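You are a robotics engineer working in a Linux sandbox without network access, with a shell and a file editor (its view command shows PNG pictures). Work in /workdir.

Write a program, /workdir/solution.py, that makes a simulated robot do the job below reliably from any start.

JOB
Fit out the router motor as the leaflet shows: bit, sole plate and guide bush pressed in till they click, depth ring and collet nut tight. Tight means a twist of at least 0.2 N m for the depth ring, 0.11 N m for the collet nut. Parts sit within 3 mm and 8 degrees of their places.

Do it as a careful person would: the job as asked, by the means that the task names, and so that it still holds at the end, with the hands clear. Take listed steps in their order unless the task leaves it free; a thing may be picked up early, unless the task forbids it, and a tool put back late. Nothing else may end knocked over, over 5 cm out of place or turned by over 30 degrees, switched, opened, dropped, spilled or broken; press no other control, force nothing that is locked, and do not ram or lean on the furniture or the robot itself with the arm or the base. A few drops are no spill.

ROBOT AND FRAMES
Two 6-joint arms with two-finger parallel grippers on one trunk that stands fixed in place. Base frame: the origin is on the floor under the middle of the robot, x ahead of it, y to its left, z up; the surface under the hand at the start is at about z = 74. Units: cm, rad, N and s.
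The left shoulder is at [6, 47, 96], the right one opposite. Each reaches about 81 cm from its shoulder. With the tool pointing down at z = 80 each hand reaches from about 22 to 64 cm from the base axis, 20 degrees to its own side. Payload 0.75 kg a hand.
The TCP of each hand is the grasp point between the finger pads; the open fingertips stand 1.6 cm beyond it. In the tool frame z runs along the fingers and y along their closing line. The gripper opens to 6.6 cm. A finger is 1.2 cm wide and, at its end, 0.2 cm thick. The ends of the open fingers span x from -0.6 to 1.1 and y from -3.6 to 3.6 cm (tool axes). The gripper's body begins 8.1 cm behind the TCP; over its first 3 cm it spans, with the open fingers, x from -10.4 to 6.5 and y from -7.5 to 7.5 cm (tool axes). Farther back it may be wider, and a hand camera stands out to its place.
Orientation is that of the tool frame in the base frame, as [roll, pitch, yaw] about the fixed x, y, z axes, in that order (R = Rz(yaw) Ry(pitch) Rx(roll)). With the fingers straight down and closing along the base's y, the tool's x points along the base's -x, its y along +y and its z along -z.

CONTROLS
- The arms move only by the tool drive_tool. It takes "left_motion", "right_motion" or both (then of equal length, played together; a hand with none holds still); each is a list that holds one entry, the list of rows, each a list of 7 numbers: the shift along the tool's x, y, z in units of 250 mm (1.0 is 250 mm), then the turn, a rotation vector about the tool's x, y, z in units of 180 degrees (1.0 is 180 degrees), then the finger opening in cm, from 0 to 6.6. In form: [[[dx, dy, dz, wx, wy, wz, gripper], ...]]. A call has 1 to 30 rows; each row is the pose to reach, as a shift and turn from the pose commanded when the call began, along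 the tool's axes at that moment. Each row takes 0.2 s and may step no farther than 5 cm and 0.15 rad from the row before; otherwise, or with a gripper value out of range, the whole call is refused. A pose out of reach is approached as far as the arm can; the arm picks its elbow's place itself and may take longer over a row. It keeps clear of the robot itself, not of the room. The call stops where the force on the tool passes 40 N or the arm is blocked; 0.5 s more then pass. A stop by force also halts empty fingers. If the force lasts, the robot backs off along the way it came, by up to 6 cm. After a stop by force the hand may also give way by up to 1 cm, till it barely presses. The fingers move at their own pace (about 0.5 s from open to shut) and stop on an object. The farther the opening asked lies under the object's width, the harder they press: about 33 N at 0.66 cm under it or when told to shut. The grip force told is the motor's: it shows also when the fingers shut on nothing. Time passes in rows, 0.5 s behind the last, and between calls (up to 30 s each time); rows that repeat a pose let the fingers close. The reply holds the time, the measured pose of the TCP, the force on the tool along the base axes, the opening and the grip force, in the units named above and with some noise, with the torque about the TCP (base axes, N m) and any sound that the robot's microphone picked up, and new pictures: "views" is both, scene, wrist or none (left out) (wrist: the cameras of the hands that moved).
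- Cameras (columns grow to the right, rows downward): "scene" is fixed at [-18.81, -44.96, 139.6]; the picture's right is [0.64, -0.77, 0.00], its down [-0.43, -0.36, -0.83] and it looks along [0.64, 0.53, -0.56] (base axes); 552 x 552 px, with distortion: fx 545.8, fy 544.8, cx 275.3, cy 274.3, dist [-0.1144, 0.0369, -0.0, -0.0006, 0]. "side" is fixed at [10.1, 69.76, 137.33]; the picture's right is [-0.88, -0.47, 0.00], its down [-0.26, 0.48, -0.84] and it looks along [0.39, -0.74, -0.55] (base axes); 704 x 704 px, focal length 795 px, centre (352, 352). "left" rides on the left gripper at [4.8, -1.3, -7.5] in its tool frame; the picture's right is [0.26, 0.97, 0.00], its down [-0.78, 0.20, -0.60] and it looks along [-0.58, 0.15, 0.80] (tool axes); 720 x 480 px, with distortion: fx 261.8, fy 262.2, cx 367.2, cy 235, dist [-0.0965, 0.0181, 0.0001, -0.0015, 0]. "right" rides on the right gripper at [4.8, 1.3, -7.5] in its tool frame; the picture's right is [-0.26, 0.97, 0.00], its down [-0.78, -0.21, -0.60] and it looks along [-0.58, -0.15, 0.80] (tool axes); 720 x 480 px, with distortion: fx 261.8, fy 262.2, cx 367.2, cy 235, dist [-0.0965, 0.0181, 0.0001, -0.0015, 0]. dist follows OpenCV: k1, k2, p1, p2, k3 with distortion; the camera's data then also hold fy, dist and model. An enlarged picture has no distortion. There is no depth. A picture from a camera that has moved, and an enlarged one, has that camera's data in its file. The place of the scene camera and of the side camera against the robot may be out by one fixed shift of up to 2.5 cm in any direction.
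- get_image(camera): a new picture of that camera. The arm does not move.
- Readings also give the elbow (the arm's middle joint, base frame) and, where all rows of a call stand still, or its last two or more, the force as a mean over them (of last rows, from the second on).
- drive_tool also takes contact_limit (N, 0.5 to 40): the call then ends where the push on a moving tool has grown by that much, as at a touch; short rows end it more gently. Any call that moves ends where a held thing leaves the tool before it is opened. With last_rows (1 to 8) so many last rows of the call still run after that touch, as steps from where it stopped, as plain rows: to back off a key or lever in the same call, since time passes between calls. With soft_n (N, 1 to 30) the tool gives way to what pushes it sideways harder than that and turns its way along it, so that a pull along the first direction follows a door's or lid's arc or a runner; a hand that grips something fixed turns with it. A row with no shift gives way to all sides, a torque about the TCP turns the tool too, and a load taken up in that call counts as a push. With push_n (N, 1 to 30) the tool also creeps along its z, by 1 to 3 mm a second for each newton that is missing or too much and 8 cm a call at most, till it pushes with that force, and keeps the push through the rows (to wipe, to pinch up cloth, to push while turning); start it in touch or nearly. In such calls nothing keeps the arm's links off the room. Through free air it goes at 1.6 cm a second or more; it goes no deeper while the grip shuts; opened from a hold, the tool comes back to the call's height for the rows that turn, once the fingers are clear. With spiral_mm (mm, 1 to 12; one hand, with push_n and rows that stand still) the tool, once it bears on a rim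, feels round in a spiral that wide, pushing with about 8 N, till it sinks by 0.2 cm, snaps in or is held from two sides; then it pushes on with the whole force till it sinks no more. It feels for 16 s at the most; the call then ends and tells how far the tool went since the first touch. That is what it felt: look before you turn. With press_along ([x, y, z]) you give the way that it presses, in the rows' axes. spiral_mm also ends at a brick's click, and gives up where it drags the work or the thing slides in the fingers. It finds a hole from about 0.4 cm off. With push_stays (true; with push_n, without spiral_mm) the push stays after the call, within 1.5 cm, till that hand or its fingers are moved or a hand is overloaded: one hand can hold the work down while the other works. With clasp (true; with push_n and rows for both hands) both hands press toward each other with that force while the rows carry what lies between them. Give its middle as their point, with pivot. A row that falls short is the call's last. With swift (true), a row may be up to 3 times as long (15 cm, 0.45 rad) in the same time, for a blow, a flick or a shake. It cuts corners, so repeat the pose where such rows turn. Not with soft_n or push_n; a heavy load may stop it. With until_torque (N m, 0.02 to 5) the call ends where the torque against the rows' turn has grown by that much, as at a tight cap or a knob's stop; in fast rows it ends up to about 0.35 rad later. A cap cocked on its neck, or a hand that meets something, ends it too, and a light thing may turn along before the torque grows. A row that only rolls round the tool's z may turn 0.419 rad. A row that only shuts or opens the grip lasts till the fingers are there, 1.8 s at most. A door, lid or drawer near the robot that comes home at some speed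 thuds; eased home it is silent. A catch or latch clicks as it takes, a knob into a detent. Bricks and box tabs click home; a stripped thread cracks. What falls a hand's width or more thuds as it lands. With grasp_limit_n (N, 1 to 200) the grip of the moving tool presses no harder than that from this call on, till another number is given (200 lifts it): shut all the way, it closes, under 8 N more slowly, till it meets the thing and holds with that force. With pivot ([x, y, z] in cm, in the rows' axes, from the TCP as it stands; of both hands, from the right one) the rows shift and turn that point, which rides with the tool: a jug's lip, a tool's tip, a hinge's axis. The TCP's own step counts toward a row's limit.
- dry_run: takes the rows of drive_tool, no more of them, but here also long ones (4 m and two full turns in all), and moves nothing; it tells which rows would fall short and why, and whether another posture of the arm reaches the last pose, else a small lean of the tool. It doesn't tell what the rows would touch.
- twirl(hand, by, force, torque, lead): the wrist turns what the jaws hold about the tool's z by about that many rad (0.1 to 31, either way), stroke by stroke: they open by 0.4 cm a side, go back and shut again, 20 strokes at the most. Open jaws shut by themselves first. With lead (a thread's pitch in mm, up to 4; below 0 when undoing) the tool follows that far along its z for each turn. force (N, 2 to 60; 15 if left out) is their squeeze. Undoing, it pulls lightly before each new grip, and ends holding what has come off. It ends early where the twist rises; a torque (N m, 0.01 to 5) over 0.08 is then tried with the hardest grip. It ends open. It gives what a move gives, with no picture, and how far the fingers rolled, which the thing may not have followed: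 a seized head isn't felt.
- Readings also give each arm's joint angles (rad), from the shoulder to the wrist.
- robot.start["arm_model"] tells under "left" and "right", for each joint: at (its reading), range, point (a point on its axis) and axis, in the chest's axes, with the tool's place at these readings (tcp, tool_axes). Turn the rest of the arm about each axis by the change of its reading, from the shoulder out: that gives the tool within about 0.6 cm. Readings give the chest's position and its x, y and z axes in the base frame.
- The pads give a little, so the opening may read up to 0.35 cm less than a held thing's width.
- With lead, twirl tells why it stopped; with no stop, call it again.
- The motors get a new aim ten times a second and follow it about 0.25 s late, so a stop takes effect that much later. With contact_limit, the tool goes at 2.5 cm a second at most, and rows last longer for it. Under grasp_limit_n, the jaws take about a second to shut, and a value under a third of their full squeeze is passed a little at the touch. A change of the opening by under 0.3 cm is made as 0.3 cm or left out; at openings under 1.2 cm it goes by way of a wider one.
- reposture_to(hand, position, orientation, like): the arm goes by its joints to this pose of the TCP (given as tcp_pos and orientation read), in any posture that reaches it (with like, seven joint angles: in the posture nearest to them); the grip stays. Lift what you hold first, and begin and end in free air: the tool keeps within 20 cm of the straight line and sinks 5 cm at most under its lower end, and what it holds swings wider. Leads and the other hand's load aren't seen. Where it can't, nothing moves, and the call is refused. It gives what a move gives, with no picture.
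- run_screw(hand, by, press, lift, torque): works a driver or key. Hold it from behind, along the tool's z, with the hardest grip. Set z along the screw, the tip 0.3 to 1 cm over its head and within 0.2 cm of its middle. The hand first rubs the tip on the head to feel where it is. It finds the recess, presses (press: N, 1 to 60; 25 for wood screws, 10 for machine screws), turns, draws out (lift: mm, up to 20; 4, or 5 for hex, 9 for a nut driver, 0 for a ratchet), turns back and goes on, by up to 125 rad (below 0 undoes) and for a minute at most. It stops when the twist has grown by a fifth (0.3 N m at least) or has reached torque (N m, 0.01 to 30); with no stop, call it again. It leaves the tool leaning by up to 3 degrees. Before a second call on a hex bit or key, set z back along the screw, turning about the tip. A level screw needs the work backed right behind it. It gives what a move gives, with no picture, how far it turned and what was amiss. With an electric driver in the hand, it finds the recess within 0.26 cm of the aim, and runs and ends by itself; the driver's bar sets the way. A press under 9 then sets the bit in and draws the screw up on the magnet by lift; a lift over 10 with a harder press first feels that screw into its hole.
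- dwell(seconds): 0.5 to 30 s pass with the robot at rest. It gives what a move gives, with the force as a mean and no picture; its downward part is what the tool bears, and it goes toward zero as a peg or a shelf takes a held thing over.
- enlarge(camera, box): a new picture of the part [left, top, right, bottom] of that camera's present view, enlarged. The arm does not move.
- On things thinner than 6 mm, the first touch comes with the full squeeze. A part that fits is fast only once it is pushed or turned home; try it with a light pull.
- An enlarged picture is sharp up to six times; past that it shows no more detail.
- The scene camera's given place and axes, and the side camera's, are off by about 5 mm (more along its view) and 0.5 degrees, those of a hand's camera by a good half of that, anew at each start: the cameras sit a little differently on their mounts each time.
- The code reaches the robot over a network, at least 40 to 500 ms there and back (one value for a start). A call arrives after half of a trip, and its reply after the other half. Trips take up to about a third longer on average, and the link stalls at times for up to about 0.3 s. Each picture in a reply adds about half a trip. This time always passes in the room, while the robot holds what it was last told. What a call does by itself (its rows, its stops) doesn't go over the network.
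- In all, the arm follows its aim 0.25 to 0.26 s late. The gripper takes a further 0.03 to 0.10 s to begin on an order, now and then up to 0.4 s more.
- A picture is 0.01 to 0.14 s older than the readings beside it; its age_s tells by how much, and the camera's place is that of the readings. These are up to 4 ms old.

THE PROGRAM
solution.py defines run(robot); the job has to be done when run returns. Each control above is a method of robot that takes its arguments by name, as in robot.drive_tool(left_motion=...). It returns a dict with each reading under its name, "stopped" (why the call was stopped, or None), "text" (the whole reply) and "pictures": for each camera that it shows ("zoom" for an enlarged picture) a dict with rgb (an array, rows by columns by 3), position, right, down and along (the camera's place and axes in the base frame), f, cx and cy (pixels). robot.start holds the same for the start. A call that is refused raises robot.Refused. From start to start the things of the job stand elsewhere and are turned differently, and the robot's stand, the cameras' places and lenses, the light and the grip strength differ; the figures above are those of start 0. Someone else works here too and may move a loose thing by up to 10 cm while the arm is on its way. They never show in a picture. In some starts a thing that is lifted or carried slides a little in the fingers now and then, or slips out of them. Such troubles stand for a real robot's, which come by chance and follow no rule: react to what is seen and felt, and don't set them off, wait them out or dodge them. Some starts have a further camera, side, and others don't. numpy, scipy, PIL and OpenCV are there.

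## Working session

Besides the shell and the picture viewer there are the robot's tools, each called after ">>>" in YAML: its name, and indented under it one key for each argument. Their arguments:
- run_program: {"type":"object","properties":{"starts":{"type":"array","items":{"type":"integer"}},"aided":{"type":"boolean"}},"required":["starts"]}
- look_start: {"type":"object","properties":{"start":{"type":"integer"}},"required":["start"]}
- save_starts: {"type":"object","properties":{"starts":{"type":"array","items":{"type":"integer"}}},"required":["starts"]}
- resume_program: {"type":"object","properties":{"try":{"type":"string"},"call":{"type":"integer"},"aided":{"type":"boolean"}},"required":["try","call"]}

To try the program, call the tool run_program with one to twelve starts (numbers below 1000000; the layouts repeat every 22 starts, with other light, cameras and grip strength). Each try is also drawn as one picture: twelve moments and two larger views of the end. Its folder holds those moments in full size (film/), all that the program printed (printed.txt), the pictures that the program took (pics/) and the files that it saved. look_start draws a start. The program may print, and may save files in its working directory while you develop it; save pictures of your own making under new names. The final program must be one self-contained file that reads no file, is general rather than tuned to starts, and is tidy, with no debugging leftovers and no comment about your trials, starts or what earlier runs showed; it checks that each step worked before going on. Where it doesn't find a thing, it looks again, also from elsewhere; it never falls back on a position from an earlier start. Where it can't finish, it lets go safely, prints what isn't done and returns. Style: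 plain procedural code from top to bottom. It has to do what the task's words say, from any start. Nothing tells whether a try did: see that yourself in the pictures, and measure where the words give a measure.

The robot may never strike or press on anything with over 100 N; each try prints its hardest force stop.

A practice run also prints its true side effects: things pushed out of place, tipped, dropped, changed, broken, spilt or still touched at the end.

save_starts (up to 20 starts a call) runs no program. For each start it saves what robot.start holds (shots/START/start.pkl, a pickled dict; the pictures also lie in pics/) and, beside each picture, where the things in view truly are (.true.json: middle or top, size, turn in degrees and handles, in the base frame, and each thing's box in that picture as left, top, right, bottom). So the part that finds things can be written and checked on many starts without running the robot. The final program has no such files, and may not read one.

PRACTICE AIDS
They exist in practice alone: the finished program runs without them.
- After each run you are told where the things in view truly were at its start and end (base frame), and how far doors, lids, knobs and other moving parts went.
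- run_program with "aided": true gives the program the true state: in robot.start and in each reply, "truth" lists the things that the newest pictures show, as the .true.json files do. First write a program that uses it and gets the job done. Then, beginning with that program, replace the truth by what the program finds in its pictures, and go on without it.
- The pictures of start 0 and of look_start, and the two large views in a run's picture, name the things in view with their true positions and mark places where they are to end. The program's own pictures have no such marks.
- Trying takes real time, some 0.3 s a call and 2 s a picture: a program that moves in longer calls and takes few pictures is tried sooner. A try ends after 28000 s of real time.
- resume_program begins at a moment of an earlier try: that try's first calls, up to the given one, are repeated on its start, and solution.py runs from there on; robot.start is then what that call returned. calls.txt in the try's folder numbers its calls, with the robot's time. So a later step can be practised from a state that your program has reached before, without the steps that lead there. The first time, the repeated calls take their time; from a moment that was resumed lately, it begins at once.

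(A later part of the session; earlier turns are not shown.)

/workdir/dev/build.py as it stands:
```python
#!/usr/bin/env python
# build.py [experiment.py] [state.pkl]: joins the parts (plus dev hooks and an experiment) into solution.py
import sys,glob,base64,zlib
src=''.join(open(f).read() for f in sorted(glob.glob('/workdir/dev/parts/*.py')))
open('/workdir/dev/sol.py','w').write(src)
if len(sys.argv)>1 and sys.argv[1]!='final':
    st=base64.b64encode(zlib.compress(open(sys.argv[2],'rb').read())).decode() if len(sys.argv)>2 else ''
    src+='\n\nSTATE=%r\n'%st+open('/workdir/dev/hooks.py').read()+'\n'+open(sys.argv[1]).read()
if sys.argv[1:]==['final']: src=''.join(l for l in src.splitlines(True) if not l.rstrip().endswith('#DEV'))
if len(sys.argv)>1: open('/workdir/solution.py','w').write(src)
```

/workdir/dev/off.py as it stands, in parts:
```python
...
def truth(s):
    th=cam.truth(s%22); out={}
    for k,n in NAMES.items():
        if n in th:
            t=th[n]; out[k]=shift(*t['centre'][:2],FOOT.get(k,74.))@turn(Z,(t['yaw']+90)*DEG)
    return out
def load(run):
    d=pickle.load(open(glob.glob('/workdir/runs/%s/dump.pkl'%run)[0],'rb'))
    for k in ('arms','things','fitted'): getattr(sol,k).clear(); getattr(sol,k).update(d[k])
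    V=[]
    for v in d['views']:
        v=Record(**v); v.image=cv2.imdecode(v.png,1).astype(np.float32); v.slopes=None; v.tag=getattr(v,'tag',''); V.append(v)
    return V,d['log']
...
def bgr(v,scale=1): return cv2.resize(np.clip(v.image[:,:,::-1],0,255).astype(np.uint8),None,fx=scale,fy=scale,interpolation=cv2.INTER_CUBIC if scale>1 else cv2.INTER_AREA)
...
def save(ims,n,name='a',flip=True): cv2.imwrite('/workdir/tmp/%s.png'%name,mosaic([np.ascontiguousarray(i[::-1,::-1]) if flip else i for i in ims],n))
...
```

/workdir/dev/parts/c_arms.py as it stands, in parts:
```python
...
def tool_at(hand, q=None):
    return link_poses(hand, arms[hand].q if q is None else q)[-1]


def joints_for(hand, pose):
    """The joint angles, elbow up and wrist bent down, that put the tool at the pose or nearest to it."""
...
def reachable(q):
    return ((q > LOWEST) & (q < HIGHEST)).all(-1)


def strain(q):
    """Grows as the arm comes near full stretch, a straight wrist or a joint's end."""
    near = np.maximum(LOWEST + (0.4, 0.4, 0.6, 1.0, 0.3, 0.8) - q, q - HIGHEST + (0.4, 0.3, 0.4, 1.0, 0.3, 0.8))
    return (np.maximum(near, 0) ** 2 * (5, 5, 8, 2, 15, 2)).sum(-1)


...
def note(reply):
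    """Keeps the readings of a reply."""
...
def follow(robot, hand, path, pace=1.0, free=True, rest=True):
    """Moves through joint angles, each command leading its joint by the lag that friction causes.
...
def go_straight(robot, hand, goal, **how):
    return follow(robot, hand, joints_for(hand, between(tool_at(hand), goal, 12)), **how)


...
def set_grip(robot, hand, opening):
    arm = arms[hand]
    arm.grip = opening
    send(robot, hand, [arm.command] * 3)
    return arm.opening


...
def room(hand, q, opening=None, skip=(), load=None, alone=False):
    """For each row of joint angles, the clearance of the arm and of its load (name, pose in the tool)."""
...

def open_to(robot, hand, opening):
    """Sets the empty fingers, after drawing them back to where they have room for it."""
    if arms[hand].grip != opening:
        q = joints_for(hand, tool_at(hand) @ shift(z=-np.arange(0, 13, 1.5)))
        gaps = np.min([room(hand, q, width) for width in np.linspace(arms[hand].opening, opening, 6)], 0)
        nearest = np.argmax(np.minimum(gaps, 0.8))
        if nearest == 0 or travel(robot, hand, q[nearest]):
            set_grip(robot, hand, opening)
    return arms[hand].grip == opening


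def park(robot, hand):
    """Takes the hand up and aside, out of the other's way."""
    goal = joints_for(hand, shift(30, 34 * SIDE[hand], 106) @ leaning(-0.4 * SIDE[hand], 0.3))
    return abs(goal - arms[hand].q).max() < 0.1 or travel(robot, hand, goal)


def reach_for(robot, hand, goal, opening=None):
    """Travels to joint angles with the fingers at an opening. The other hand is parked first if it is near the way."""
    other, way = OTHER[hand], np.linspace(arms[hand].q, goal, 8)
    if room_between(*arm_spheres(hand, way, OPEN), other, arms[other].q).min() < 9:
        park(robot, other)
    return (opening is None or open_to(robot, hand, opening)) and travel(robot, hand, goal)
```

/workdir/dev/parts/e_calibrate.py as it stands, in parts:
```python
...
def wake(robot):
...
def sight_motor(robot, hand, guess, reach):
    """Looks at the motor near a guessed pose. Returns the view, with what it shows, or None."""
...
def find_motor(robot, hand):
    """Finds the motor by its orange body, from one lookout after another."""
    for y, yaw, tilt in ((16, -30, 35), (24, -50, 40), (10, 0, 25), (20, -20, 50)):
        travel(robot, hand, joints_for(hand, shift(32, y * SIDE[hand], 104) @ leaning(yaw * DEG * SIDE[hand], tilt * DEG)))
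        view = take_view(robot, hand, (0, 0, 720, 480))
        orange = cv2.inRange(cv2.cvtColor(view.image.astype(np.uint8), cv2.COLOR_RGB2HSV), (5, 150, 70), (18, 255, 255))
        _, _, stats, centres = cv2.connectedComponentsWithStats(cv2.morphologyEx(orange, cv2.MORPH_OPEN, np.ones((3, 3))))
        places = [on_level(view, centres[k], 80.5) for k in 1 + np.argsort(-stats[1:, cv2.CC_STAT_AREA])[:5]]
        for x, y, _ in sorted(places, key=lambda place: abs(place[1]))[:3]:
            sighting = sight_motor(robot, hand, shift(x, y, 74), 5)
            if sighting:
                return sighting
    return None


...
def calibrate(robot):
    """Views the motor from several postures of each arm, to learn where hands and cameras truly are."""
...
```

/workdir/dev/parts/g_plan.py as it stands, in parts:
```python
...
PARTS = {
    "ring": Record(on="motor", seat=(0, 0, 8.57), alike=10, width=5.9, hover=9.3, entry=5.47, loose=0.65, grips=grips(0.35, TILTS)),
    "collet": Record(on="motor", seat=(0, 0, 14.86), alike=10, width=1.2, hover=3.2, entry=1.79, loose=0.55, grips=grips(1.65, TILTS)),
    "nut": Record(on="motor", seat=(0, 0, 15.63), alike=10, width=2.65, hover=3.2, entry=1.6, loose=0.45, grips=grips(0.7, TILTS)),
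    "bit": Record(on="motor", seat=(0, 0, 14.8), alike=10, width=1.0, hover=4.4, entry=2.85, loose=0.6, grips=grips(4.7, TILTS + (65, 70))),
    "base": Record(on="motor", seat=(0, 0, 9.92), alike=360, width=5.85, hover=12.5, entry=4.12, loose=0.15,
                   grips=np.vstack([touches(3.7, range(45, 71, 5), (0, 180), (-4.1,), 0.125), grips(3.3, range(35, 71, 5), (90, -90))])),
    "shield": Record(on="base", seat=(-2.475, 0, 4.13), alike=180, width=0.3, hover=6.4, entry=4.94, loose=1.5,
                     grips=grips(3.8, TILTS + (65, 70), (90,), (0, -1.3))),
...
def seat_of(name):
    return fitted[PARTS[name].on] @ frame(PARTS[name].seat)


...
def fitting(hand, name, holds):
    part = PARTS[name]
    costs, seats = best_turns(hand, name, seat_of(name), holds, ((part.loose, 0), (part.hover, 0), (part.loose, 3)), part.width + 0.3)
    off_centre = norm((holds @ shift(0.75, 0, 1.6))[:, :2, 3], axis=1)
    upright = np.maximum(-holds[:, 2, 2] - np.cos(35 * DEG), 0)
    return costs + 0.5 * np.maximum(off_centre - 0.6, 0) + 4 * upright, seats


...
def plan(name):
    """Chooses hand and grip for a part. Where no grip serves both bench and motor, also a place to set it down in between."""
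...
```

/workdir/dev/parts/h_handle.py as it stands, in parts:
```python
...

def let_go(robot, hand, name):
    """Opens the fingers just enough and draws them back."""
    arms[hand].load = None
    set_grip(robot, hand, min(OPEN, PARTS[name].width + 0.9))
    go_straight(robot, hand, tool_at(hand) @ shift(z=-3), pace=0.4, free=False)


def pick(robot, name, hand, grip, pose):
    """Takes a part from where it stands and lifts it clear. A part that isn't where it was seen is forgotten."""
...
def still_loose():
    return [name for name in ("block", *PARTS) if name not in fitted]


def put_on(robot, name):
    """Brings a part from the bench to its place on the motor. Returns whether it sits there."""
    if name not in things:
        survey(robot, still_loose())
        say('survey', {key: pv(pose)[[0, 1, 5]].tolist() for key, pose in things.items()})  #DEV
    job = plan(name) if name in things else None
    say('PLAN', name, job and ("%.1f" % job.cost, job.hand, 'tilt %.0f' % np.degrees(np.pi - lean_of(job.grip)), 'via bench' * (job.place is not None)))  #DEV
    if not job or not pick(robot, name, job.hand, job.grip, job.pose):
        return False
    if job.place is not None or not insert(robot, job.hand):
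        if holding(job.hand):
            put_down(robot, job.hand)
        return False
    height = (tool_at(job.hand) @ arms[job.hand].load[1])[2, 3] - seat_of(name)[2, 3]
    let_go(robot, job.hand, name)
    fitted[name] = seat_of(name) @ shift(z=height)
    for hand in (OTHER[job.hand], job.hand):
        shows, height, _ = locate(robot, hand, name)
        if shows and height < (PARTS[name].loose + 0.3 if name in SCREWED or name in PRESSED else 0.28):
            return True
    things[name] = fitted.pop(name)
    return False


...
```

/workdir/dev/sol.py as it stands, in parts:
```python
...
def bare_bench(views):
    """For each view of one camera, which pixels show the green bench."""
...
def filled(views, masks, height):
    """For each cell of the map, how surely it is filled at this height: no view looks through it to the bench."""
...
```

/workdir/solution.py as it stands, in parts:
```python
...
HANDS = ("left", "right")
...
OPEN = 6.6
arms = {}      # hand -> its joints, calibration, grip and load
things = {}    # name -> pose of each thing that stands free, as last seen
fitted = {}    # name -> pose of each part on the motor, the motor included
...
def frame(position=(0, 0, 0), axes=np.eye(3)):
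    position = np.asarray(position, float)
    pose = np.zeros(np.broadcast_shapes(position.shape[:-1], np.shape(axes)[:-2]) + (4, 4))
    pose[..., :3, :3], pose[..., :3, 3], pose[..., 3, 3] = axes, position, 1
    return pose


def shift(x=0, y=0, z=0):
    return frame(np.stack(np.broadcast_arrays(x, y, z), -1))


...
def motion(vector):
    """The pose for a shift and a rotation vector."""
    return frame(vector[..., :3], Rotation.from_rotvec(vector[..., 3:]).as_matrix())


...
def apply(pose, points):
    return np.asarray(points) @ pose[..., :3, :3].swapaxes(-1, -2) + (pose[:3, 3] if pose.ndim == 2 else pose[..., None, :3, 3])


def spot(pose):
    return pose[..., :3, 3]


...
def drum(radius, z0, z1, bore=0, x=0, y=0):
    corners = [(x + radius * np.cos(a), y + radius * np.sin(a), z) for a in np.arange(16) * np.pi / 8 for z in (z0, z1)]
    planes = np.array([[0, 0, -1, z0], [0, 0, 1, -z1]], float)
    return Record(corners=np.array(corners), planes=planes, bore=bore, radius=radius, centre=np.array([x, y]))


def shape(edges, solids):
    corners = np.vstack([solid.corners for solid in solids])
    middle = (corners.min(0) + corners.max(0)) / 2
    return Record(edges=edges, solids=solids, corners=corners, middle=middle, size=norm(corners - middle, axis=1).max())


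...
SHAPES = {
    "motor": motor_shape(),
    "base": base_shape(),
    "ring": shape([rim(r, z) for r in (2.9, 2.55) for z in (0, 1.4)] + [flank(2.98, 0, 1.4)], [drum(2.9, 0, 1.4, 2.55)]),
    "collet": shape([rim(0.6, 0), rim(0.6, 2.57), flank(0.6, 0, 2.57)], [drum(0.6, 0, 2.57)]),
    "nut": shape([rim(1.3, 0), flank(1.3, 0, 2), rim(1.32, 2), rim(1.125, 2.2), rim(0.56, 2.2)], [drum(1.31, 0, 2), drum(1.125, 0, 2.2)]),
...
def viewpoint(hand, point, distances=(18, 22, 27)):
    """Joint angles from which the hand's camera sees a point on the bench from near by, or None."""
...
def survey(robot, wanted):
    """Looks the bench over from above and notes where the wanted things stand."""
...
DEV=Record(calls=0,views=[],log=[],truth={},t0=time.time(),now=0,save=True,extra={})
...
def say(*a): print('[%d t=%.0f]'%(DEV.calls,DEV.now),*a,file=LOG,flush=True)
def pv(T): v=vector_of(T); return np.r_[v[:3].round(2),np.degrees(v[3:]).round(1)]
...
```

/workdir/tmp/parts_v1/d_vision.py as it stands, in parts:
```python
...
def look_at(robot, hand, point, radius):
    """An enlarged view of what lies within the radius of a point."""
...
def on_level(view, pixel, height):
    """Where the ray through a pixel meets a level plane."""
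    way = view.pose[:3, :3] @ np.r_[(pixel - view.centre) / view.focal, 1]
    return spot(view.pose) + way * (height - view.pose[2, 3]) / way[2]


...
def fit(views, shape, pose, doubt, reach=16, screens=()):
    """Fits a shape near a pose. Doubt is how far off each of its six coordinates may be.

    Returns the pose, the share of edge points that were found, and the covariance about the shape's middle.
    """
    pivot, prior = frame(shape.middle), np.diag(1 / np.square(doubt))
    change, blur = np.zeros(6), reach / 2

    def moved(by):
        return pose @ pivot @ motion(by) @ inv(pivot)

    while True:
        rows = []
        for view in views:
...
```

```bash
cd /workdir/dev && cp -r parts parts_036 && python - <<'E'
import re
def sub(f,a,b):
    s=open('parts/'+f).read(); assert s.count(a)==1,(f,a,s.count(a)); open('parts/'+f,'w').write(s.replace(a,b))
sub('e_calibrate.py','''        places = [on_level(view, centres[k], 80.5) for k in 1 + np.argsort(-stats[1:, cv2.CC_STAT_AREA])[:5]]
        for x, y, _ in sorted(places, key=lambda place: abs(place[1]))[:3]:
            sighting = sight_motor(robot, hand, shift(x, y, 74), 5)
''','''        for blob in 1 + np.argsort(-stats[1:, cv2.CC_STAT_AREA])[:5]:
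            sighting = sight_motor(robot, hand, shift(*on_level(view, centres[blob], 80.5)[:2], 74), 5)
''')
sub('d_vision.py','''Doubt is how far off each of its six coordinates may be.''','''Doubt is how far off it may be along and about the base's axes.''')
sub('d_vision.py','''    pivot, prior = frame(shape.middle), np.diag''','''    pivot, prior = frame(apply(pose, shape.middle)), np.diag''')
sub('d_vision.py','''        return pose @ pivot @ motion(by) @ inv(pivot)''','''        return pivot @ motion(by) @ inv(pivot) @ pose''')
sub('c_arms.py','''def open_to(robot''','''def withdraw(robot, hand):
    """Draws the empty fingers straight back and up from what stands between them, by the roomiest way."""
    share, (up, back) = np.linspace(0, 1, 12)[1:, None], np.array([(0, 7), (2, 6.5), (4, 5), (6, 2.5), (0, 4), (2, 2)]).T
    q = joints_for(hand, shift(z=share * up) @ tool_at(hand) @ shift(z=-share * back))
    gaps = room(hand, q.reshape(-1, 6)).reshape(len(share), -1)
    worth = (np.minimum(gaps, 1.5) + 20 * np.minimum(gaps, 0.2) + 5 * reachable(q)).sum(0) - strain(q[-1])
    follow(robot, hand, q[:, worth.argmax()], pace=0.4, free=False)


def open_to(robot''')
sub('h_handle.py','''    go_straight(robot, hand, tool_at(hand) @ shift(z=-3), pace=0.4, free=False)
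''','''    withdraw(robot, hand)
''')
sub('h_handle.py','''            let_go(robot, hand, name)
            go_straight(robot, hand, shift(z=3) @ tool_at(hand))
''','''            let_go(robot, hand, name)
''')
sub('h_handle.py','''    let_go(robot, job.hand, name)
    fitted[name] = seat_of(name) @ shift(z=height)
''','''    fitted[name] = seat_of(name) @ shift(z=height)
    let_go(robot, job.hand, name)
''')
sub('g_plan.py','entry=4.94, loose=1.5','entry=4.94, loose=2.3')
E
cat > x18.py <<'E'
def experiment(robot):
    wake(robot)
    if not calibrate(robot): say('no calibration'); return
    survey(robot,still_loose()); say('survey', {key: pv(pose)[[0, 1, 5]].tolist() for key, pose in things.items()})
    DEV.extra['first']=len(DEV.views); DEV.log.append(dict(kind='survey',upto=len(DEV.views),things=dict(things)))
    rng=np.random.default_rng(int(abs(fitted['motor'][0,3])*1000))
    T={'collet':'collet','base':'router base','shield':'chip shield','ring':'depth ring','nut':'collet nut','bit':'template bit','sole':'sole plate','bush':'guide bush'}
    for name in PARTS:
        if name not in things: continue
        fitted['base']=seat_of('base'); fitted['sole']=seat_of('sole'); keep={k:fitted.pop(k) for k in ('base','sole')}
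        if PARTS[name].on!='motor': fitted['base']=keep['base']
        if name=='bush': fitted['sole']=keep['sole']
        job=plan(name)
        if job and pick(robot,name,job.hand,job.grip,job.pose):
            h=job.hand; a=arms[h]; costs,seats=fitting(h,name,inv(a.load[1])[None])
            goal=joints_for(h,seats[0]@shift(z=PARTS[name].hover)@inv(a.load[1]))
            if not np.isfinite(costs[0]): goal=joints_for(h,shift(z=15)@tool_at(h))
            path=np.linspace(a.q,goal,20); path=path[:int(rng.integers(6,12))]
            ok=room(h,path,load=a.load)>0.5
            if ok[2:].all(): follow(robot,h,path[1:])
            else: go_straight(robot,h,shift(z=7)@tool_at(h))
            at=tool_at(h)@a.load[1]; a.load=None
            set_grip(robot,h,OPEN); note(robot.dwell(seconds=2))
            park(robot,h)
            for c in ('scene',h): robot.get_image(camera=c)
            t=DEV.truth[T[name]]; say('DROP',name,'from',spot(at).round(1),'to',t['centre'],'tilt',t['tilt'],'yaw',t['yaw'],t['foot_top_z'])
            if name=='base': things['lump']=shift(*t['centre'][:2],74); SHAPES['lump']=shape([],[drum(7,0,10)])
        for k in ('base','sole'): fitted.pop(k,None)
    n=len(DEV.views); survey(robot,[]); DEV.log.append(dict(kind='survey',start=n,upto=len(DEV.views),things=dict(things)))
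    for c in ('scene',): robot.get_image(camera=c)
    for name in PARTS:
        p=np.array(DEV.truth[T[name]]['centre'],float)
        if p[2]<70: continue
        for h in HANDS:
            q=viewpoint(h,p,(15,18,22,27))
            if q is not None and reach_for(robot,h,q,OPEN):
                v=look_at(robot,h,p,SHAPES[name].size+1.5); robot.get_image(camera=h)
                DEV.log.append(dict(kind='close',name=name,view=v.index,truth=dict(DEV.truth[T[name]])))
    for h in HANDS: park(robot,h)
    DEV.log.append(dict(kind='truth',truth=dict(DEV.truth)))
E
python build.py x18.py && python -c "import ast;ast.parse(open('/workdir/solution.py').read())"
```

```text
(no output)
```

>>> run_program:
  starts: [8,11,14,15,16,17,18,19,21,13]
  aided: true

```text
start 8: the program ran to its end; ended at 635 s after 318 calls; force stops 0; side effects: none; picture: runs/037_start8/film.png
truly, at the start (base frame, cm): collet middle [46.5, 20.5, 75.3], turned 38.0 degrees; router base middle [34.9, -10.4, 78.8], turned -104.0 degrees; chip shield middle [45.4, -13.6, 76.9], turned 5.0 degrees; depth ring middle [37.0, 24.7, 74.7], turned -4.0 degrees; collet nut middle [29.9, 12.9, 75.1], turned -121.0 degrees; template bit middle [44.9, -8.6, 77.6], turned -85.0 degrees; sole plate middle [44.6, 36.5, 75.8], turned -100.0 degrees; guide bush middle [26.0, -1.6, 74.7], turned 62.0 degrees; collet block middle [44.9, -8.6, 74.9], turned -85.0 degrees; sole rest middle [44.6, 36.5, 74.7], turned -100.0 degrees; leaflet middle [63.0, 12.8, 87.3], turned -92.0 degrees
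truly, at the end (base frame, cm): collet middle [40.9, 18.9, 74.6], turned 178.0 degrees; router base middle [28.5, -4.5, 77.6], turned -90.0 degrees; chip shield middle [33.3, -14.6, 74.1], turned -171.0 degrees; depth ring middle [36.1, 21.2, 74.7], turned -38.0 degrees; collet nut middle [18.1, 12.5, 5.9], turned -55.0 degrees; template bit middle [65.2, -20.2, 74.5], turned -31.0 degrees; sole plate middle [46.5, 31.2, 75.5], turned -99.0 degrees; guide bush middle [26.0, -1.6, 74.7], turned 62.0 degrees; sole rest middle [44.6, 36.5, 74.7], turned -100.0 degrees; collet block middle [44.6, -8.9, 74.9], turned -85.0 degrees; scrap tray middle [44.0, -59.5, 75.2], turned -90.0 degrees

start 11: the program ran to its end; ended at 487 s after 346 calls; force stops 0; side effects: none; picture: runs/037_start11/film.png
truly, at the start (base frame, cm): collet middle [38.0, -8.1, 75.3], turned -58.0 degrees; router base middle [36.8, -16.6, 78.8], turned -46.0 degrees; chip shield middle [50.8, -26.2, 76.9], turned 1.0 degrees; depth ring middle [41.0, 13.4, 74.7], turned 62.0 degrees; collet nut middle [33.3, -7.4, 75.1], turned 92.0 degrees; template bit middle [50.7, -21.2, 77.6], turned -89.0 degrees; sole plate middle [51.7, 25.1, 75.8], turned -75.0 degrees; guide bush middle [39.2, -28.8, 74.7], turned 57.0 degrees; collet block middle [50.7, -21.2, 74.9], turned -89.0 degrees; sole rest middle [51.7, 25.1, 74.7], turned -75.0 degrees; leaflet middle [68.3, 3.5, 87.3], turned -93.0 degrees
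truly, at the end (base frame, cm): collet middle [38.6, -4.4, 74.6], turned 178.0 degrees; router base middle [41.6, -16.4, 77.7], turned -106.0 degrees; chip shield middle [56.1, 2.1, 74.1], turned -5.0 degrees; depth ring middle [45.8, 10.7, 74.7], turned -172.0 degrees; collet nut middle [28.2, -6.2, 75.1], turned 78.0 degrees; template bit middle [53.0, -10.3, 74.5], turned -70.0 degrees; sole plate middle [52.8, 15.1, 74.4], turned -80.0 degrees; guide bush middle [39.0, -28.9, 74.7], turned 57.0 degrees; sole rest middle [51.7, 25.1, 74.7], turned -75.0 degrees; collet block middle [50.4, -21.3, 74.9], turned -89.0 degrees

start 14: the program ran to its end; ended at 527 s after 343 calls; force stops 0; side effects: trim base is still touched; picture: runs/037_start14/film.png
truly, at the start (base frame, cm): collet middle [35.2, -6.8, 75.3], turned 59.0 degrees; router base middle [34.5, 17.6, 78.8], turned -104.0 degrees; chip shield middle [47.6, -22.7, 76.9], turned 26.0 degrees; depth ring middle [30.4, 28.8, 74.7], turned 107.0 degrees; collet nut middle [28.8, 3.0, 75.1], turned -142.0 degrees; template bit middle [45.4, -18.2, 77.6], turned -64.0 degrees; sole plate middle [43.9, 32.0, 75.8], turned -55.0 degrees; guide bush middle [32.7, -16.2, 74.7], turned -141.0 degrees; collet block middle [45.4, -18.2, 74.9], turned -64.0 degrees
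truly, at the end (base frame, cm): collet middle [34.5, -3.7, 74.6], turned 59.0 degrees; router base middle [22.7, 8.3, 77.7], turned -90.0 degrees; chip shield middle [46.1, -20.3, 75.9], turned 37.0 degrees; depth ring middle [30.8, 28.8, 74.7], turned 107.0 degrees; collet nut middle [30.0, 0.3, 75.3], turned -10.0 degrees; template bit middle [49.9, -10.7, 74.5], turned -64.0 degrees; sole plate middle [48.1, 23.2, 74.4], turned -67.0 degrees; guide bush middle [33.0, -9.3, 74.7], turned -120.0 degrees; sole rest middle [43.9, 32.0, 74.7], turned -55.0 degrees; collet block middle [45.2, -18.2, 74.9], turned -65.0 degrees

start 15: the program ran to its end; ended at 511 s after 301 calls; force stops 0; side effects: none; picture: runs/037_start15/film.png
truly, at the start (base frame, cm): collet middle [47.6, 21.3, 75.3], turned -10.0 degrees; router base middle [33.5, 45.2, 78.8], turned -139.0 degrees; chip shield middle [43.2, -19.4, 76.9], turned 17.0 degrees; depth ring middle [37.4, 26.7, 74.7], turned -124.0 degrees; collet nut middle [49.5, 25.5, 75.1], turned -55.0 degrees; template bit middle [41.7, -14.6, 77.6], turned -73.0 degrees; sole plate middle [49.6, 38.5, 75.8], turned -123.0 degrees; guide bush middle [30.5, -8.0, 74.7], turned 112.0 degrees; collet block middle [41.7, -14.6, 74.9], turned -73.0 degrees; leaflet middle [63.5, 8.5, 87.3], turned -92.0 degrees; sole rest middle [49.6, 38.5, 74.7], turned -123.0 degrees
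truly, at the end (base frame, cm): collet middle [45.5, 24.4, 74.6], turned -98.0 degrees; router base middle [38.0, 40.1, 76.9], turned 172.0 degrees; chip shield middle [47.5, -12.4, 74.1], turned -170.0 degrees; depth ring middle [41.4, 25.3, 74.7], turned 134.0 degrees; collet nut middle [48.9, 31.0, 75.1], turned -67.0 degrees; template bit middle [39.5, -5.9, 74.5], turned -72.0 degrees; sole plate middle [50.0, 23.9, 74.4], turned -109.0 degrees; guide bush middle [30.5, -8.0, 74.7], turned 112.0 degrees; sole rest middle [49.6, 38.5, 74.7], turned -123.0 degrees; collet block middle [41.4, -15.1, 74.9], turned -73.0 degrees; scrap tray middle [44.0, -59.5, 75.2], turned -90.0 degrees

start 16: the program ran to its end; ended at 672 s after 343 calls; force stops 0; side effects: none; picture: runs/037_start16/film.png
truly, at the start (base frame, cm): collet middle [33.6, -17.7, 75.3], turned -76.0 degrees; router base middle [32.4, 0.4, 78.8], turned 20.0 degrees; chip shield middle [50.5, -24.4, 76.9], turned -1.0 degrees; depth ring middle [39.7, 17.4, 74.7], turned 118.0 degrees; collet nut middle [29.5, -11.9, 75.1], turned -9.0 degrees; template bit middle [50.6, -19.3, 77.6], turned -91.0 degrees; sole plate middle [49.5, 19.2, 75.8], turned -100.0 degrees; guide bush middle [41.0, -17.3, 74.7], turned -146.0 degrees; collet block middle [50.6, -19.3, 74.9], turned -91.0 degrees; sole rest middle [49.5, 19.2, 74.7], turned -100.0 degrees
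truly, at the end (base frame, cm): collet middle [30.8, -21.4, 74.6], turned -40.0 degrees; router base middle [35.6, 3.6, 76.9], turned -1.0 degrees; chip shield middle [41.9, -13.1, 74.1], turned -168.0 degrees; depth ring middle [43.2, 10.0, 74.7], turned 131.0 degrees; collet nut middle [32.5, -13.4, 75.1], turned -18.0 degrees; template bit middle [52.3, -10.3, 74.5], turned -91.0 degrees; sole plate middle [51.5, 14.8, 75.6], turned -108.0 degrees; guide bush middle [40.5, -17.4, 74.7], turned -148.0 degrees; sole rest middle [49.4, 19.3, 74.7], turned -100.0 degrees; collet block middle [50.2, -19.7, 74.9], turned -90.0 degrees
truly, parts that move: door lever turns from 0 (shut) to 40 (open) degrees: -0 at the start, -0 to -0 on the way, -0 at the end

start 17: the program ran to its end; ended at 572 s after 342 calls; force stops 0; side effects: none; picture: runs/037_start17/film.png
truly, at the start (base frame, cm): collet middle [46.3, 15.8, 75.3], turned 8.0 degrees; router base middle [33.4, -0.4, 78.8], turned 46.0 degrees; chip shield middle [49.1, -25.2, 76.9], turned 20.0 degrees; depth ring middle [41.6, 22.1, 74.7], turned -90.0 degrees; collet nut middle [40.7, -36.4, 75.1], turned -33.0 degrees; template bit middle [47.4, -20.5, 77.6], turned -70.0 degrees; sole plate middle [54.1, 25.1, 75.8], turned -89.0 degrees; guide bush middle [33.7, -30.1, 74.7], turned 70.0 degrees; leaflet middle [65.9, -2.9, 87.3], turned -89.0 degrees; sole rest middle [54.1, 25.1, 74.7], turned -89.0 degrees; collet block middle [47.4, -20.5, 74.9], turned -70.0 degrees
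truly, at the end (base frame, cm): collet middle [45.7, 13.7, 74.6], turned 41.0 degrees; router base middle [30.9, -7.5, 77.7], turned 74.0 degrees; chip shield middle [53.1, -12.2, 74.7], turned 149.0 degrees; depth ring middle [45.1, 14.3, 74.7], turned -166.0 degrees; collet nut middle [30.2, -47.1, 75.1], turned -44.0 degrees; template bit middle [55.0, -13.8, 74.5], turned -159.0 degrees; sole plate middle [52.5, 13.0, 74.4], turned -90.0 degrees; guide bush middle [39.5, -24.9, 74.7], turned 61.0 degrees; collet block middle [47.0, -20.7, 74.9], turned -70.0 degrees; sole rest middle [54.1, 25.1, 74.7], turned -89.0 degrees
truly, parts that move: door lever turns from 0 (shut) to 40 (open) degrees: -0 at the start, -0 to -0 on the way, -0 at the end

start 18: the program ran to its end; ended at 605 s after 333 calls; force stops 0; side effects: none; picture: runs/037_start18/film.png
truly, at the start (base frame, cm): collet middle [29.3, -4.2, 75.3], turned -59.0 degrees; router base middle [52.2, 21.1, 78.8], turned 98.0 degrees; chip shield middle [51.5, -18.5, 76.9], turned -2.0 degrees; depth ring middle [35.2, 19.0, 74.7], turned -69.0 degrees; collet nut middle [37.4, -5.2, 75.1], turned -131.0 degrees; template bit middle [51.7, -13.5, 77.6], turned -92.0 degrees; sole plate middle [36.7, 29.8, 75.8], turned -71.0 degrees; guide bush middle [32.3, 3.9, 74.7], turned 145.0 degrees; collet block middle [51.7, -13.5, 74.9], turned -92.0 degrees; sole rest middle [36.7, 29.8, 74.7], turned -71.0 degrees; leaflet middle [68.0, 1.4, 87.3], turned -89.0 degrees
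truly, at the end (base frame, cm): collet middle [37.1, 3.7, 74.6], turned -139.0 degrees; router base middle [59.7, 27.8, 77.7], turned -29.0 degrees; chip shield middle [37.7, -16.2, 76.3], turned 95.0 degrees; depth ring middle [38.8, 15.0, 74.7], turned -68.0 degrees; collet nut middle [32.7, -2.8, 75.1], turned -131.0 degrees; template bit middle [51.3, -5.0, 74.5], turned -86.0 degrees; sole plate middle [44.3, 19.0, 74.4], turned -81.0 degrees; guide bush middle [35.8, 1.5, 74.7], turned 95.0 degrees; sole rest middle [36.7, 29.8, 74.7], turned -71.0 degrees; collet block middle [51.3, -13.8, 74.9], turned -92.0 degrees

start 19: the program ran to its end; ended at 665 s after 343 calls; force stops 0; side effects: none; picture: runs/037_start19/film.png
truly, at the start (base frame, cm): collet middle [32.1, -22.9, 75.3], turned 15.0 degrees; router base middle [38.3, 20.6, 78.8], turned -102.0 degrees; chip shield middle [51.7, -32.4, 76.9], turned 8.0 degrees; depth ring middle [32.3, -11.1, 74.7], turned -160.0 degrees; collet nut middle [36.7, 8.6, 75.1], turned 33.0 degrees; template bit middle [51.0, -27.5, 77.6], turned -82.0 degrees; sole plate middle [58.6, 25.4, 75.8], turned -89.0 degrees; guide bush middle [35.5, 3.0, 74.7], turned 74.0 degrees; collet block middle [51.0, -27.5, 74.9], turned -82.0 degrees
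truly, at the end (base frame, cm): collet middle [39.1, -15.4, 74.6], turned -42.0 degrees; router base middle [39.0, 24.8, 76.9], turned -171.0 degrees; chip shield middle [48.7, -16.7, 74.8], turned 94.0 degrees; depth ring middle [34.2, -8.7, 74.7], turned -147.0 degrees; collet nut middle [36.4, 7.9, 75.1], turned 32.0 degrees; template bit middle [49.1, -17.9, 74.5], turned -72.0 degrees; sole plate middle [57.7, 17.3, 74.4], turned -89.0 degrees; guide bush middle [31.7, 2.4, 74.7], turned -10.0 degrees; collet block middle [50.7, -27.5, 74.9], turned -83.0 degrees; sole rest middle [58.6, 26.0, 74.7], turned -96.0 degrees
truly, parts that move: door lever turns from 0 (shut) to 40 (open) degrees: -0 at the start, -0 to -0 on the way, -0 at the end

start 21: the program ran to its end; ended at 562 s after 323 calls; force stops 0; side effects: none; picture: runs/037_start21/film.png
truly, at the start (base frame, cm): collet middle [34.7, -32.1, 75.3], turned -49.0 degrees; router base middle [41.9, 16.4, 78.8], turned 114.0 degrees; chip shield middle [53.6, -34.0, 76.9], turned 1.0 degrees; depth ring middle [39.5, 5.0, 74.7], turned -65.0 degrees; collet nut middle [36.6, -27.8, 75.1], turned 54.0 degrees; template bit middle [53.5, -29.0, 77.6], turned -89.0 degrees; sole plate middle [52.6, 15.6, 75.8], turned -98.0 degrees; guide bush middle [42.3, -8.1, 74.7], turned 25.0 degrees; collet block middle [53.5, -29.0, 74.9], turned -89.0 degrees
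truly, at the end (base frame, cm): collet middle [44.2, -24.1, 74.6], turned -45.0 degrees; router base middle [47.1, 21.3, 77.8], turned 100.0 degrees; chip shield middle [53.6, -25.2, 75.9], turned -68.0 degrees; depth ring middle [38.9, 4.3, 74.7], turned -64.0 degrees; collet nut middle [41.0, -25.8, 75.3], turned 157.0 degrees; template bit middle [57.0, -18.5, 74.5], turned -75.0 degrees; sole plate middle [52.9, 15.5, 75.8], turned -97.0 degrees; guide bush middle [43.5, -8.5, 74.7], turned 41.0 degrees; collet block middle [53.1, -29.3, 74.9], turned -89.0 degrees; sole rest middle [52.6, 15.6, 74.7], turned -98.0 degrees

start 13: the program ran to its end; ended at 466 s after 315 calls; force stops 0; side effects: none; picture: runs/037_start13/film.png
truly, at the start (base frame, cm): collet middle [52.3, 12.9, 75.3], turned -55.0 degrees; router base middle [43.4, 20.1, 78.8], turned -21.0 degrees; chip shield middle [52.7, -24.6, 76.9], turned 4.0 degrees; depth ring middle [55.2, 36.1, 74.7], turned 11.0 degrees; collet nut middle [36.8, 5.0, 75.1], turned 156.0 degrees; template bit middle [52.3, -19.6, 77.6], turned -86.0 degrees; sole plate middle [58.8, 22.4, 75.8], turned -60.0 degrees; guide bush middle [37.9, -21.0, 74.7], turned -3.0 degrees; sole rest middle [58.8, 22.4, 74.7], turned -60.0 degrees; collet block middle [52.3, -19.6, 74.9], turned -86.0 degrees
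truly, at the end (base frame, cm): collet middle [52.3, 12.9, 75.3], turned -55.0 degrees; router base middle [47.4, 18.5, 77.5], turned -74.0 degrees; chip shield middle [61.7, -19.4, 76.3], turned -175.0 degrees; depth ring middle [52.5, 18.9, 74.7], turned -94.0 degrees; collet nut middle [36.4, 1.5, 75.1], turned 116.0 degrees; template bit middle [51.6, -7.2, 74.5], turned -81.0 degrees; sole plate middle [58.8, 22.4, 75.8], turned -60.0 degrees; guide bush middle [48.2, -10.9, 74.7], turned -27.0 degrees; collet block middle [52.1, -19.7, 74.9], turned -85.0 degrees; sole rest middle [58.8, 22.4, 74.7], turned -60.0 degrees
```

```bash
cd /workdir/dev; for n in ring collet nut bit base shield sole bush; do grep -h "DROP $n" ../runs/037_start*/log.txt | cut -d' ' -f4- | sed 's/from/ /; s/ yaw [-0-9.]*//' ; done; cat ../runs/037_start*/printed.txt | head; for s in 8 11 13 14 15 16 17 18 19 21; do echo $s $(grep survey ../runs/037_start$s/log.txt | cut -d' ' -f4- | sed "s/'trunk.*'wall': \[[^]]*\],//; s/'rest.*//; s/[' ]//g" ); done
```

```text
ring   [44.2  6.3 83.1] to [45.8, 10.7, 74.7] tilt 180 [74.0, 75.4]
ring   [53.9 20.6 80.9] to [52.3, 19.0, 74.7] tilt 0 [74.0, 75.4]
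ring   [31.3 28.5 85.2] to [30.8, 28.8, 74.7] tilt 0 [74.0, 75.4]
ring   [41.9 18.2 83.4] to [41.4, 25.3, 74.7] tilt 180 [74.0, 75.4]
ring   [42.5 10.5 81.4] to [43.2, 10.0, 74.7] tilt 0 [74.0, 75.4]
ring   [45.4 13.6 81. ] to [45.1, 14.3, 74.7] tilt 0 [74.0, 75.4]
ring   [39.9 13.1 81.7] to [38.9, 15.0, 74.7] tilt 0 [74.0, 75.4]
ring   [34.4 -9.4 78.2] to [34.2, -8.7, 74.7] tilt 0 [74.0, 75.4]
ring   [39.   4.5 82.5] to [38.9, 4.3, 74.7] tilt 0 [74.0, 75.4]
ring   [38.2 19.6 80.3] to [36.1, 21.2, 74.7] tilt 0 [74.0, 75.4]
collet   [43.5 -3.8 83.2] to [38.6, -4.4, 74.6] tilt 90 [73.8, 75.3]
collet   [33.4 -1.7 77. ] to [34.4, -2.7, 74.6] tilt 90 [73.8, 75.4]
collet   [48.2 24.1 78.9] to [47.8, 24.3, 75.3] tilt 0 [74.0, 76.6]
collet   [ 37.1 -13.5  79.8] to [35.9, -14.9, 74.6] tilt 90 [74.0, 75.1]
collet   [46.7 12.3 79. ] to [45.7, 13.7, 74.6] tilt 90 [73.8, 75.4]
collet   [34.6  4.1 77. ] to [35.5, 2.6, 74.6] tilt 90 [73.8, 75.4]
collet   [ 37.9 -17.   81. ] to [39.1, -15.4, 74.6] tilt 90 [73.8, 75.4]
collet   [ 42.6 -25.   79.9] to [43.7, -23.7, 74.6] tilt 90 [73.8, 75.4]
collet   [39.2 15.7 79.6] to [40.9, 18.9, 74.6] tilt 90 [73.8, 75.4]
nut   [33.  -6.6 83.4] to [28.2, -6.2, 75.1] tilt 180 [74.0, 76.2]
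nut   [39.8  5.  79.1] to [36.4, 1.5, 75.1] tilt 180 [74.0, 76.2]
nut   [34.3  1.4 78.3] to [30.0, 0.5, 75.3] tilt 90 [74.0, 76.6]
nut   [33.6 -8.7 80. ] to [32.5, -13.4, 75.1] tilt 180 [74.0, 76.2]
nut   [ 40.4 -36.5  84.5] to [30.2, -47.1, 75.1] tilt 180 [74.0, 76.2]
nut   [36.5  7.4 81.9] to [36.4, 7.9, 75.1] tilt 0 [74.0, 76.2]
nut   [ 45.3 -19.6  81.8] to [41.0, -25.8, 75.3] tilt 90 [73.6, 77.0]
nut   [35.8 11.8 82.5] to [18.1, 12.5, 5.9] tilt 90 [4.6, 7.2]
bit   [ 49.7 -11.   82.7] to [53.0, -10.4, 74.5] tilt 90 [73.9, 75.2]
bit   [49.7 -7.4 80.7] to [51.6, -7.2, 74.5] tilt 90 [73.8, 75.2]
bit   [ 46.4 -12.8  80.5] to [49.9, -10.7, 74.5] tilt 90 [74.0, 75.0]
bit   [42.8 -9.1 79.7] to [39.5, -5.9, 74.5] tilt 90 [74.0, 75.1]
bit   [ 50.9 -11.7  83.3] to [52.3, -10.3, 74.5] tilt 90 [73.9, 75.1]
bit   [ 46.8 -10.   83.4] to [53.0, -14.9, 74.5] tilt 90 [73.9, 75.1]
bit   [50.4 -7.3 82.7] to [51.3, -5.0, 74.5] tilt 90 [73.8, 75.2]
bit   [ 47.3 -18.9  80.7] to [49.0, -17.8, 74.5] tilt 90 [73.9, 75.1]
bit   [ 53.2 -19.3  81.7] to [57.0, -18.5, 74.5] tilt 90 [73.9, 75.1]
bit   [43.  -1.5 81.9] to [65.2, -20.2, 74.5] tilt 90 [73.9, 75.1]
base   [42.1 -8.8 78.3] to [41.6, -16.4, 77.7] tilt 79 [72.4, 83.0]
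base   [41.3 17.  80. ] to [47.4, 18.5, 77.5] tilt 83 [73.3, 81.7]
base   [42.   9.7 84.5] to [22.7, 8.3, 77.7] tilt 138 [72.2, 83.2]
base   [44.4 31.6 83.6] to [38.0, 40.1, 76.9] tilt 90 [74.0, 79.8]
base   [34.4 -4.5 78.8] to [35.6, 3.6, 76.9] tilt 90 [74.0, 79.8]
base   [33.8 -0.5 83.1] to [30.9, -7.5, 77.7] tilt 79 [72.4, 83.0]
base   [52.6 20.6 85.1] to [59.7, 27.8, 77.7] tilt 79 [72.4, 83.0]
base   [45.  13.  80.6] to [39.0, 24.8, 76.9] tilt 90 [74.0, 79.8]
base   [41.9 16.4 81.6] to [47.1, 21.3, 77.8] tilt 78 [72.8, 82.8]
base   [38.7 -5.  82.5] to [28.5, -4.5, 77.6] tilt 86 [73.3, 81.9]
shield   [ 51.8 -11.7  85.2] to [56.1, 2.1, 74.1] tilt 90 [74.0, 74.3]
shield   [ 57.3 -24.8  81.1] to [61.7, -19.4, 76.3] tilt 90 [74.0, 78.6]
shield   [ 48.4 -23.1  82.3] to [46.1, -20.3, 75.9] tilt 90 [75.8, 76.1]
shield   [ 49.  -13.1  82.9] to [47.5, -12.4, 74.1] tilt 90 [74.0, 74.3]
shield   [ 50.5 -21.6  81. ] to [42.1, -13.4, 74.4] tilt 84 [74.0, 74.8]
shield   [ 50.4 -13.5  84.7] to [53.1, -12.2, 74.7] tilt 97 [74.0, 75.5]
shield   [ 49.3 -14.6  80.6] to [37.7, -16.2, 76.3] tilt 90 [74.0, 78.6]
shield   [ 51.8 -20.5  84.4] to [48.7, -16.7, 74.8] tilt 93 [74.0, 75.7]
shield   [ 56.  -22.9  83.7] to [53.6, -25.2, 75.9] tilt 90 [75.8, 76.1]
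shield   [45.4 -8.8 80.7] to [33.3, -14.6, 74.1] tilt 90 [74.0, 74.3]
sole   [52.4 15.4 85.1] to [52.8, 15.1, 74.4] tilt 0 [74.0, 74.8]
sole   [48.6 22.5 83.5] to [48.1, 23.2, 74.4] tilt 0 [74.0, 74.8]
sole   [50.2 25.8 84.6] to [50.0, 23.9, 74.4] tilt 0 [74.0, 74.8]
sole   [49.8 11.2 84.5] to [51.5, 14.8, 75.6] tilt 13 [74.0, 77.2]
sole   [53.2 12.8 85.2] to [52.5, 13.0, 74.4] tilt 0 [74.0, 74.8]
sole   [44.  18.4 85.6] to [44.3, 19.0, 74.4] tilt 0 [74.0, 74.8]
sole   [57.9 16.8 80.9] to [57.7, 17.3, 74.4] tilt 0 [74.0, 74.8]
sole   [46.9 30.  82.2] to [46.5, 31.2, 75.5] tilt 14 [74.0, 76.9]
bush   [ 39.1 -28.5  84.4] to [39.0, -28.9, 74.7] tilt 0 [74.0, 75.4]
bush   [ 48.1 -10.7  82.5] to [48.2, -10.9, 74.7] tilt 0 [74.0, 75.4]
bush   [ 33.6 -10.1  78.1] to [33.0, -9.3, 74.7] tilt 0 [74.0, 75.4]
bush   [ 39.  -25.4  79.9] to [39.5, -24.9, 74.7] tilt 0 [74.0, 75.4]
bush   [34.6  1.2 78.8] to [35.8, 1.5, 74.7] tilt 0 [74.0, 75.4]
bush   [41.1 -0.6 83.6] to [31.7, 2.4, 74.7] tilt 0 [74.0, 75.4]
bush   [43.4 -8.4 79.1] to [43.5, -8.5, 74.7] tilt 0 [74.0, 75.4]
8 {block:[45.34,-9.1,5.0],sole:[45.29,36.53,169.2],ring:[37.58,24.53,-0.0],base:[35.26,-10.6,-14.2],nut:[30.33,12.85,-0.0],bush:[26.39,-1.99,0.0],collet:[47.12,20.46,0.0],
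11 {block:[50.88,-20.78,1.6],sole:[51.43,25.68,15.4],ring:[40.79,14.02,-0.0],base:[36.82,-16.24,44.8],nut:[33.18,-7.05,-0.0],bush:[39.44,-28.46,0.0],collet:[37.97,-7.75,0.0],
13 {block:[52.17,-19.46,4.0],sole:[58.52,22.54,29.9],ring:[54.89,36.23,-0.0],base:[35.8,23.94,69.2],nut:[36.6,5.03,-0.0],bush:[37.66,-20.86,0.0],collet:[37.37,-20.88,0.0],
14 {block:[45.38,-18.71,25.4],sole:[44.17,31.55,34.6],ring:[30.94,28.44,-0.0],base:[34.8,17.28,-14.6],nut:[29.04,2.64,-0.0],bush:[32.73,-16.43,-0.0],collet:[35.31,-7.11,-0.0],
15 {block:[41.96,-14.78,16.7],sole:[50.1,38.25,146.1],ring:[37.78,26.58,-0.0],base:[33.96,45.05,-48.9],nut:[49.89,25.29,-0.0],bush:[30.75,-8.25,-0.0],collet:[47.97,21.12,0.0],
16 {block:[50.27,-18.94,-0.6],sole:[48.91,19.46,170.6],ring:[39.12,17.62,-0.0],base:[31.89,0.64,111.0],nut:[29.27,-11.85,-0.0],bush:[40.58,-16.89,-0.0],collet:[33.22,-17.44,-0.0],
17 {block:[47.15,-20.71,20.2],sole:[53.8,24.95,1.4],ring:[41.3,22.0,-0.0],base:[33.09,-0.57,135.5],nut:[40.37,-36.63,-0.0],bush:[33.38,-30.44,-0.0],collet:[45.99,15.74,0.0],
18 {block:[51.09,-13.96,-2.2],sole:[36.5,29.51,18.6],ring:[34.91,18.72,-0.0],base:[51.96,20.67,-172.4],nut:[36.93,-5.37,-0.0],bush:[31.8,3.54,0.0],collet:[28.88,-4.46,0.0],
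19 {block:[50.84,-28.13,7.7],sole:[58.98,24.74,-0.2],ring:[32.41,-11.62,-0.0],base:[38.8,20.3,-13.0],nut:[36.91,8.25,-0.0],bush:[35.67,2.61,0.0],collet:[31.99,-23.41,0.0],
21 {block:[53.59,-28.79,1.3],sole:[52.54,15.7,172.0],ring:[39.4,5.13,-0.0],base:[41.95,16.48,-156.2],nut:[36.68,-27.69,-0.0],bush:[42.41,-7.89,-0.0],collet:[34.69,-32.01,0.0],
```

```bash
cd /workdir/dev && cat > t9.py <<'E'
from off import *
name=sys.argv[1]; ims=[]
for s in (8,11,13,14,15,16,17,18,19,21):
    V,log=load('037_start%d'%s)
    for l in log:
        if l['kind']=='close' and l['name']==name:
            im=bgr(V[l['view']]); w=int(sys.argv[2]); im=im[240-w:240+w,360-w:360+w][::-1,::-1].copy(); im=cv2.resize(im,(280,280)); im=(255*(im/255.)**0.7).astype(np.uint8)
            cv2.putText(im,'%d t%d y%d'%(s,l['truth']['tilt'],l['truth']['yaw']),(3,14),0,0.5,(255,255,255)); ims.append(im)
save(ims,5,flip=False)
E
python t9.py collet 150
```

```text
(no output)
```

View /workdir/tmp/a.png

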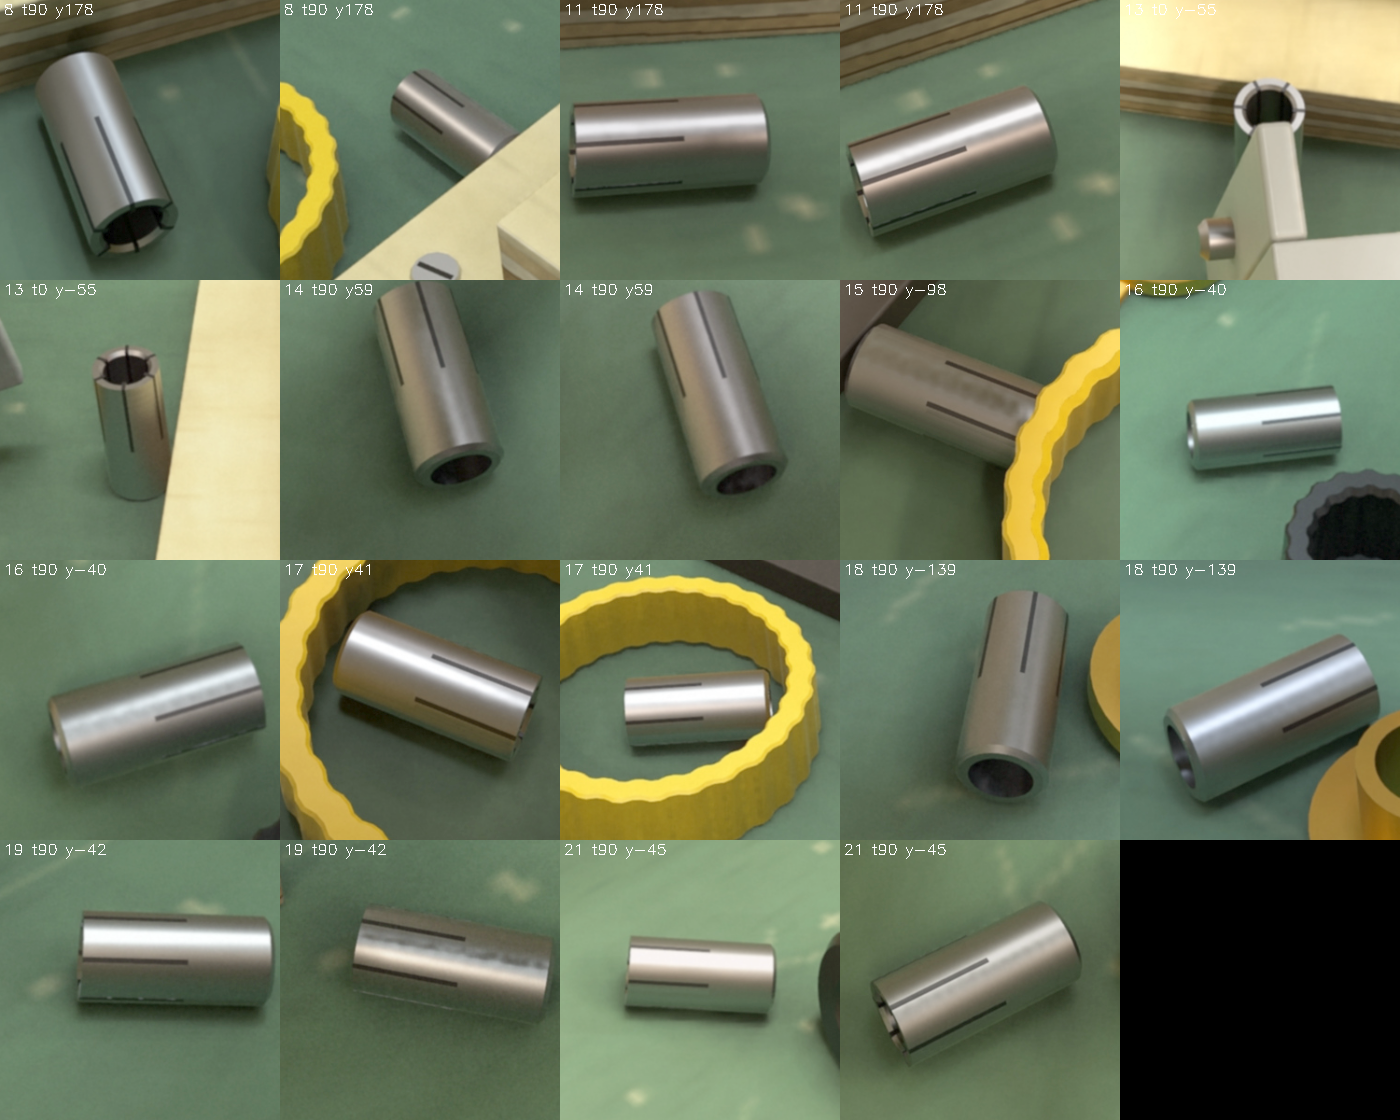

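```bash
cd /workdir/dev && cat > t10.py <<'E'
from off import *
T={'collet':'collet','base':'router base','shield':'chip shield','ring':'depth ring','nut':'collet nut','bit':'template bit','sole':'sole plate','bush':'guide bush'}
def survey_views(V,k):
    idx=[i for i,v in enumerate(V) if v.focal<600 and abs(v.focal/arms[v.hand].lens[0][0,0]-2)<0.06 and abs(abs(v.centre[0]-360)-360)<60]
    groups=np.split(idx,np.flatnonzero(np.diff(idx)>1)+1); groups=[g for g in groups if len(g)>8]
    return sorted([V[i] for i in groups[k]],key=lambda v:v.hand)
def maps(views,levels):
    masks=sum((bare_bench([v for v in views if v.hand==h]) for h in HANDS),[])
    return {l:filled(views,masks,l) for l in levels}
if __name__=='__main__':
    ims=[]
    for run,k in (('036_start13',0),('036_start20',0),('037_start14',1),('037_start17',1)):
        V,log=load(run); F=maps(survey_views(V,k),(0.3,1.1,2.5))
        im=(np.dstack([F[2.5],F[1.1],F[0.3]])*255).astype(np.uint8)[::-1,::-1]
        ims.append(cv2.resize(im,None,fx=1.3,fy=1.3))
    save(ims,2,flip=False)
E
python t10.py
```

```text
Traceback (most recent call last):
  File "/workdir/dev/t10.py", line 13, in <module>
    V,log=load(run); F=maps(survey_views(V,k),(0.3,1.1,2.5))
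                            ~~~~~~~~~~~~^^^^^
  File "/workdir/dev/t10.py", line 6, in survey_views
    return sorted([V[i] for i in groups[k]],key=lambda v:v.hand)
                                 ~~~~~~^^^
IndexError: list index out of range
```

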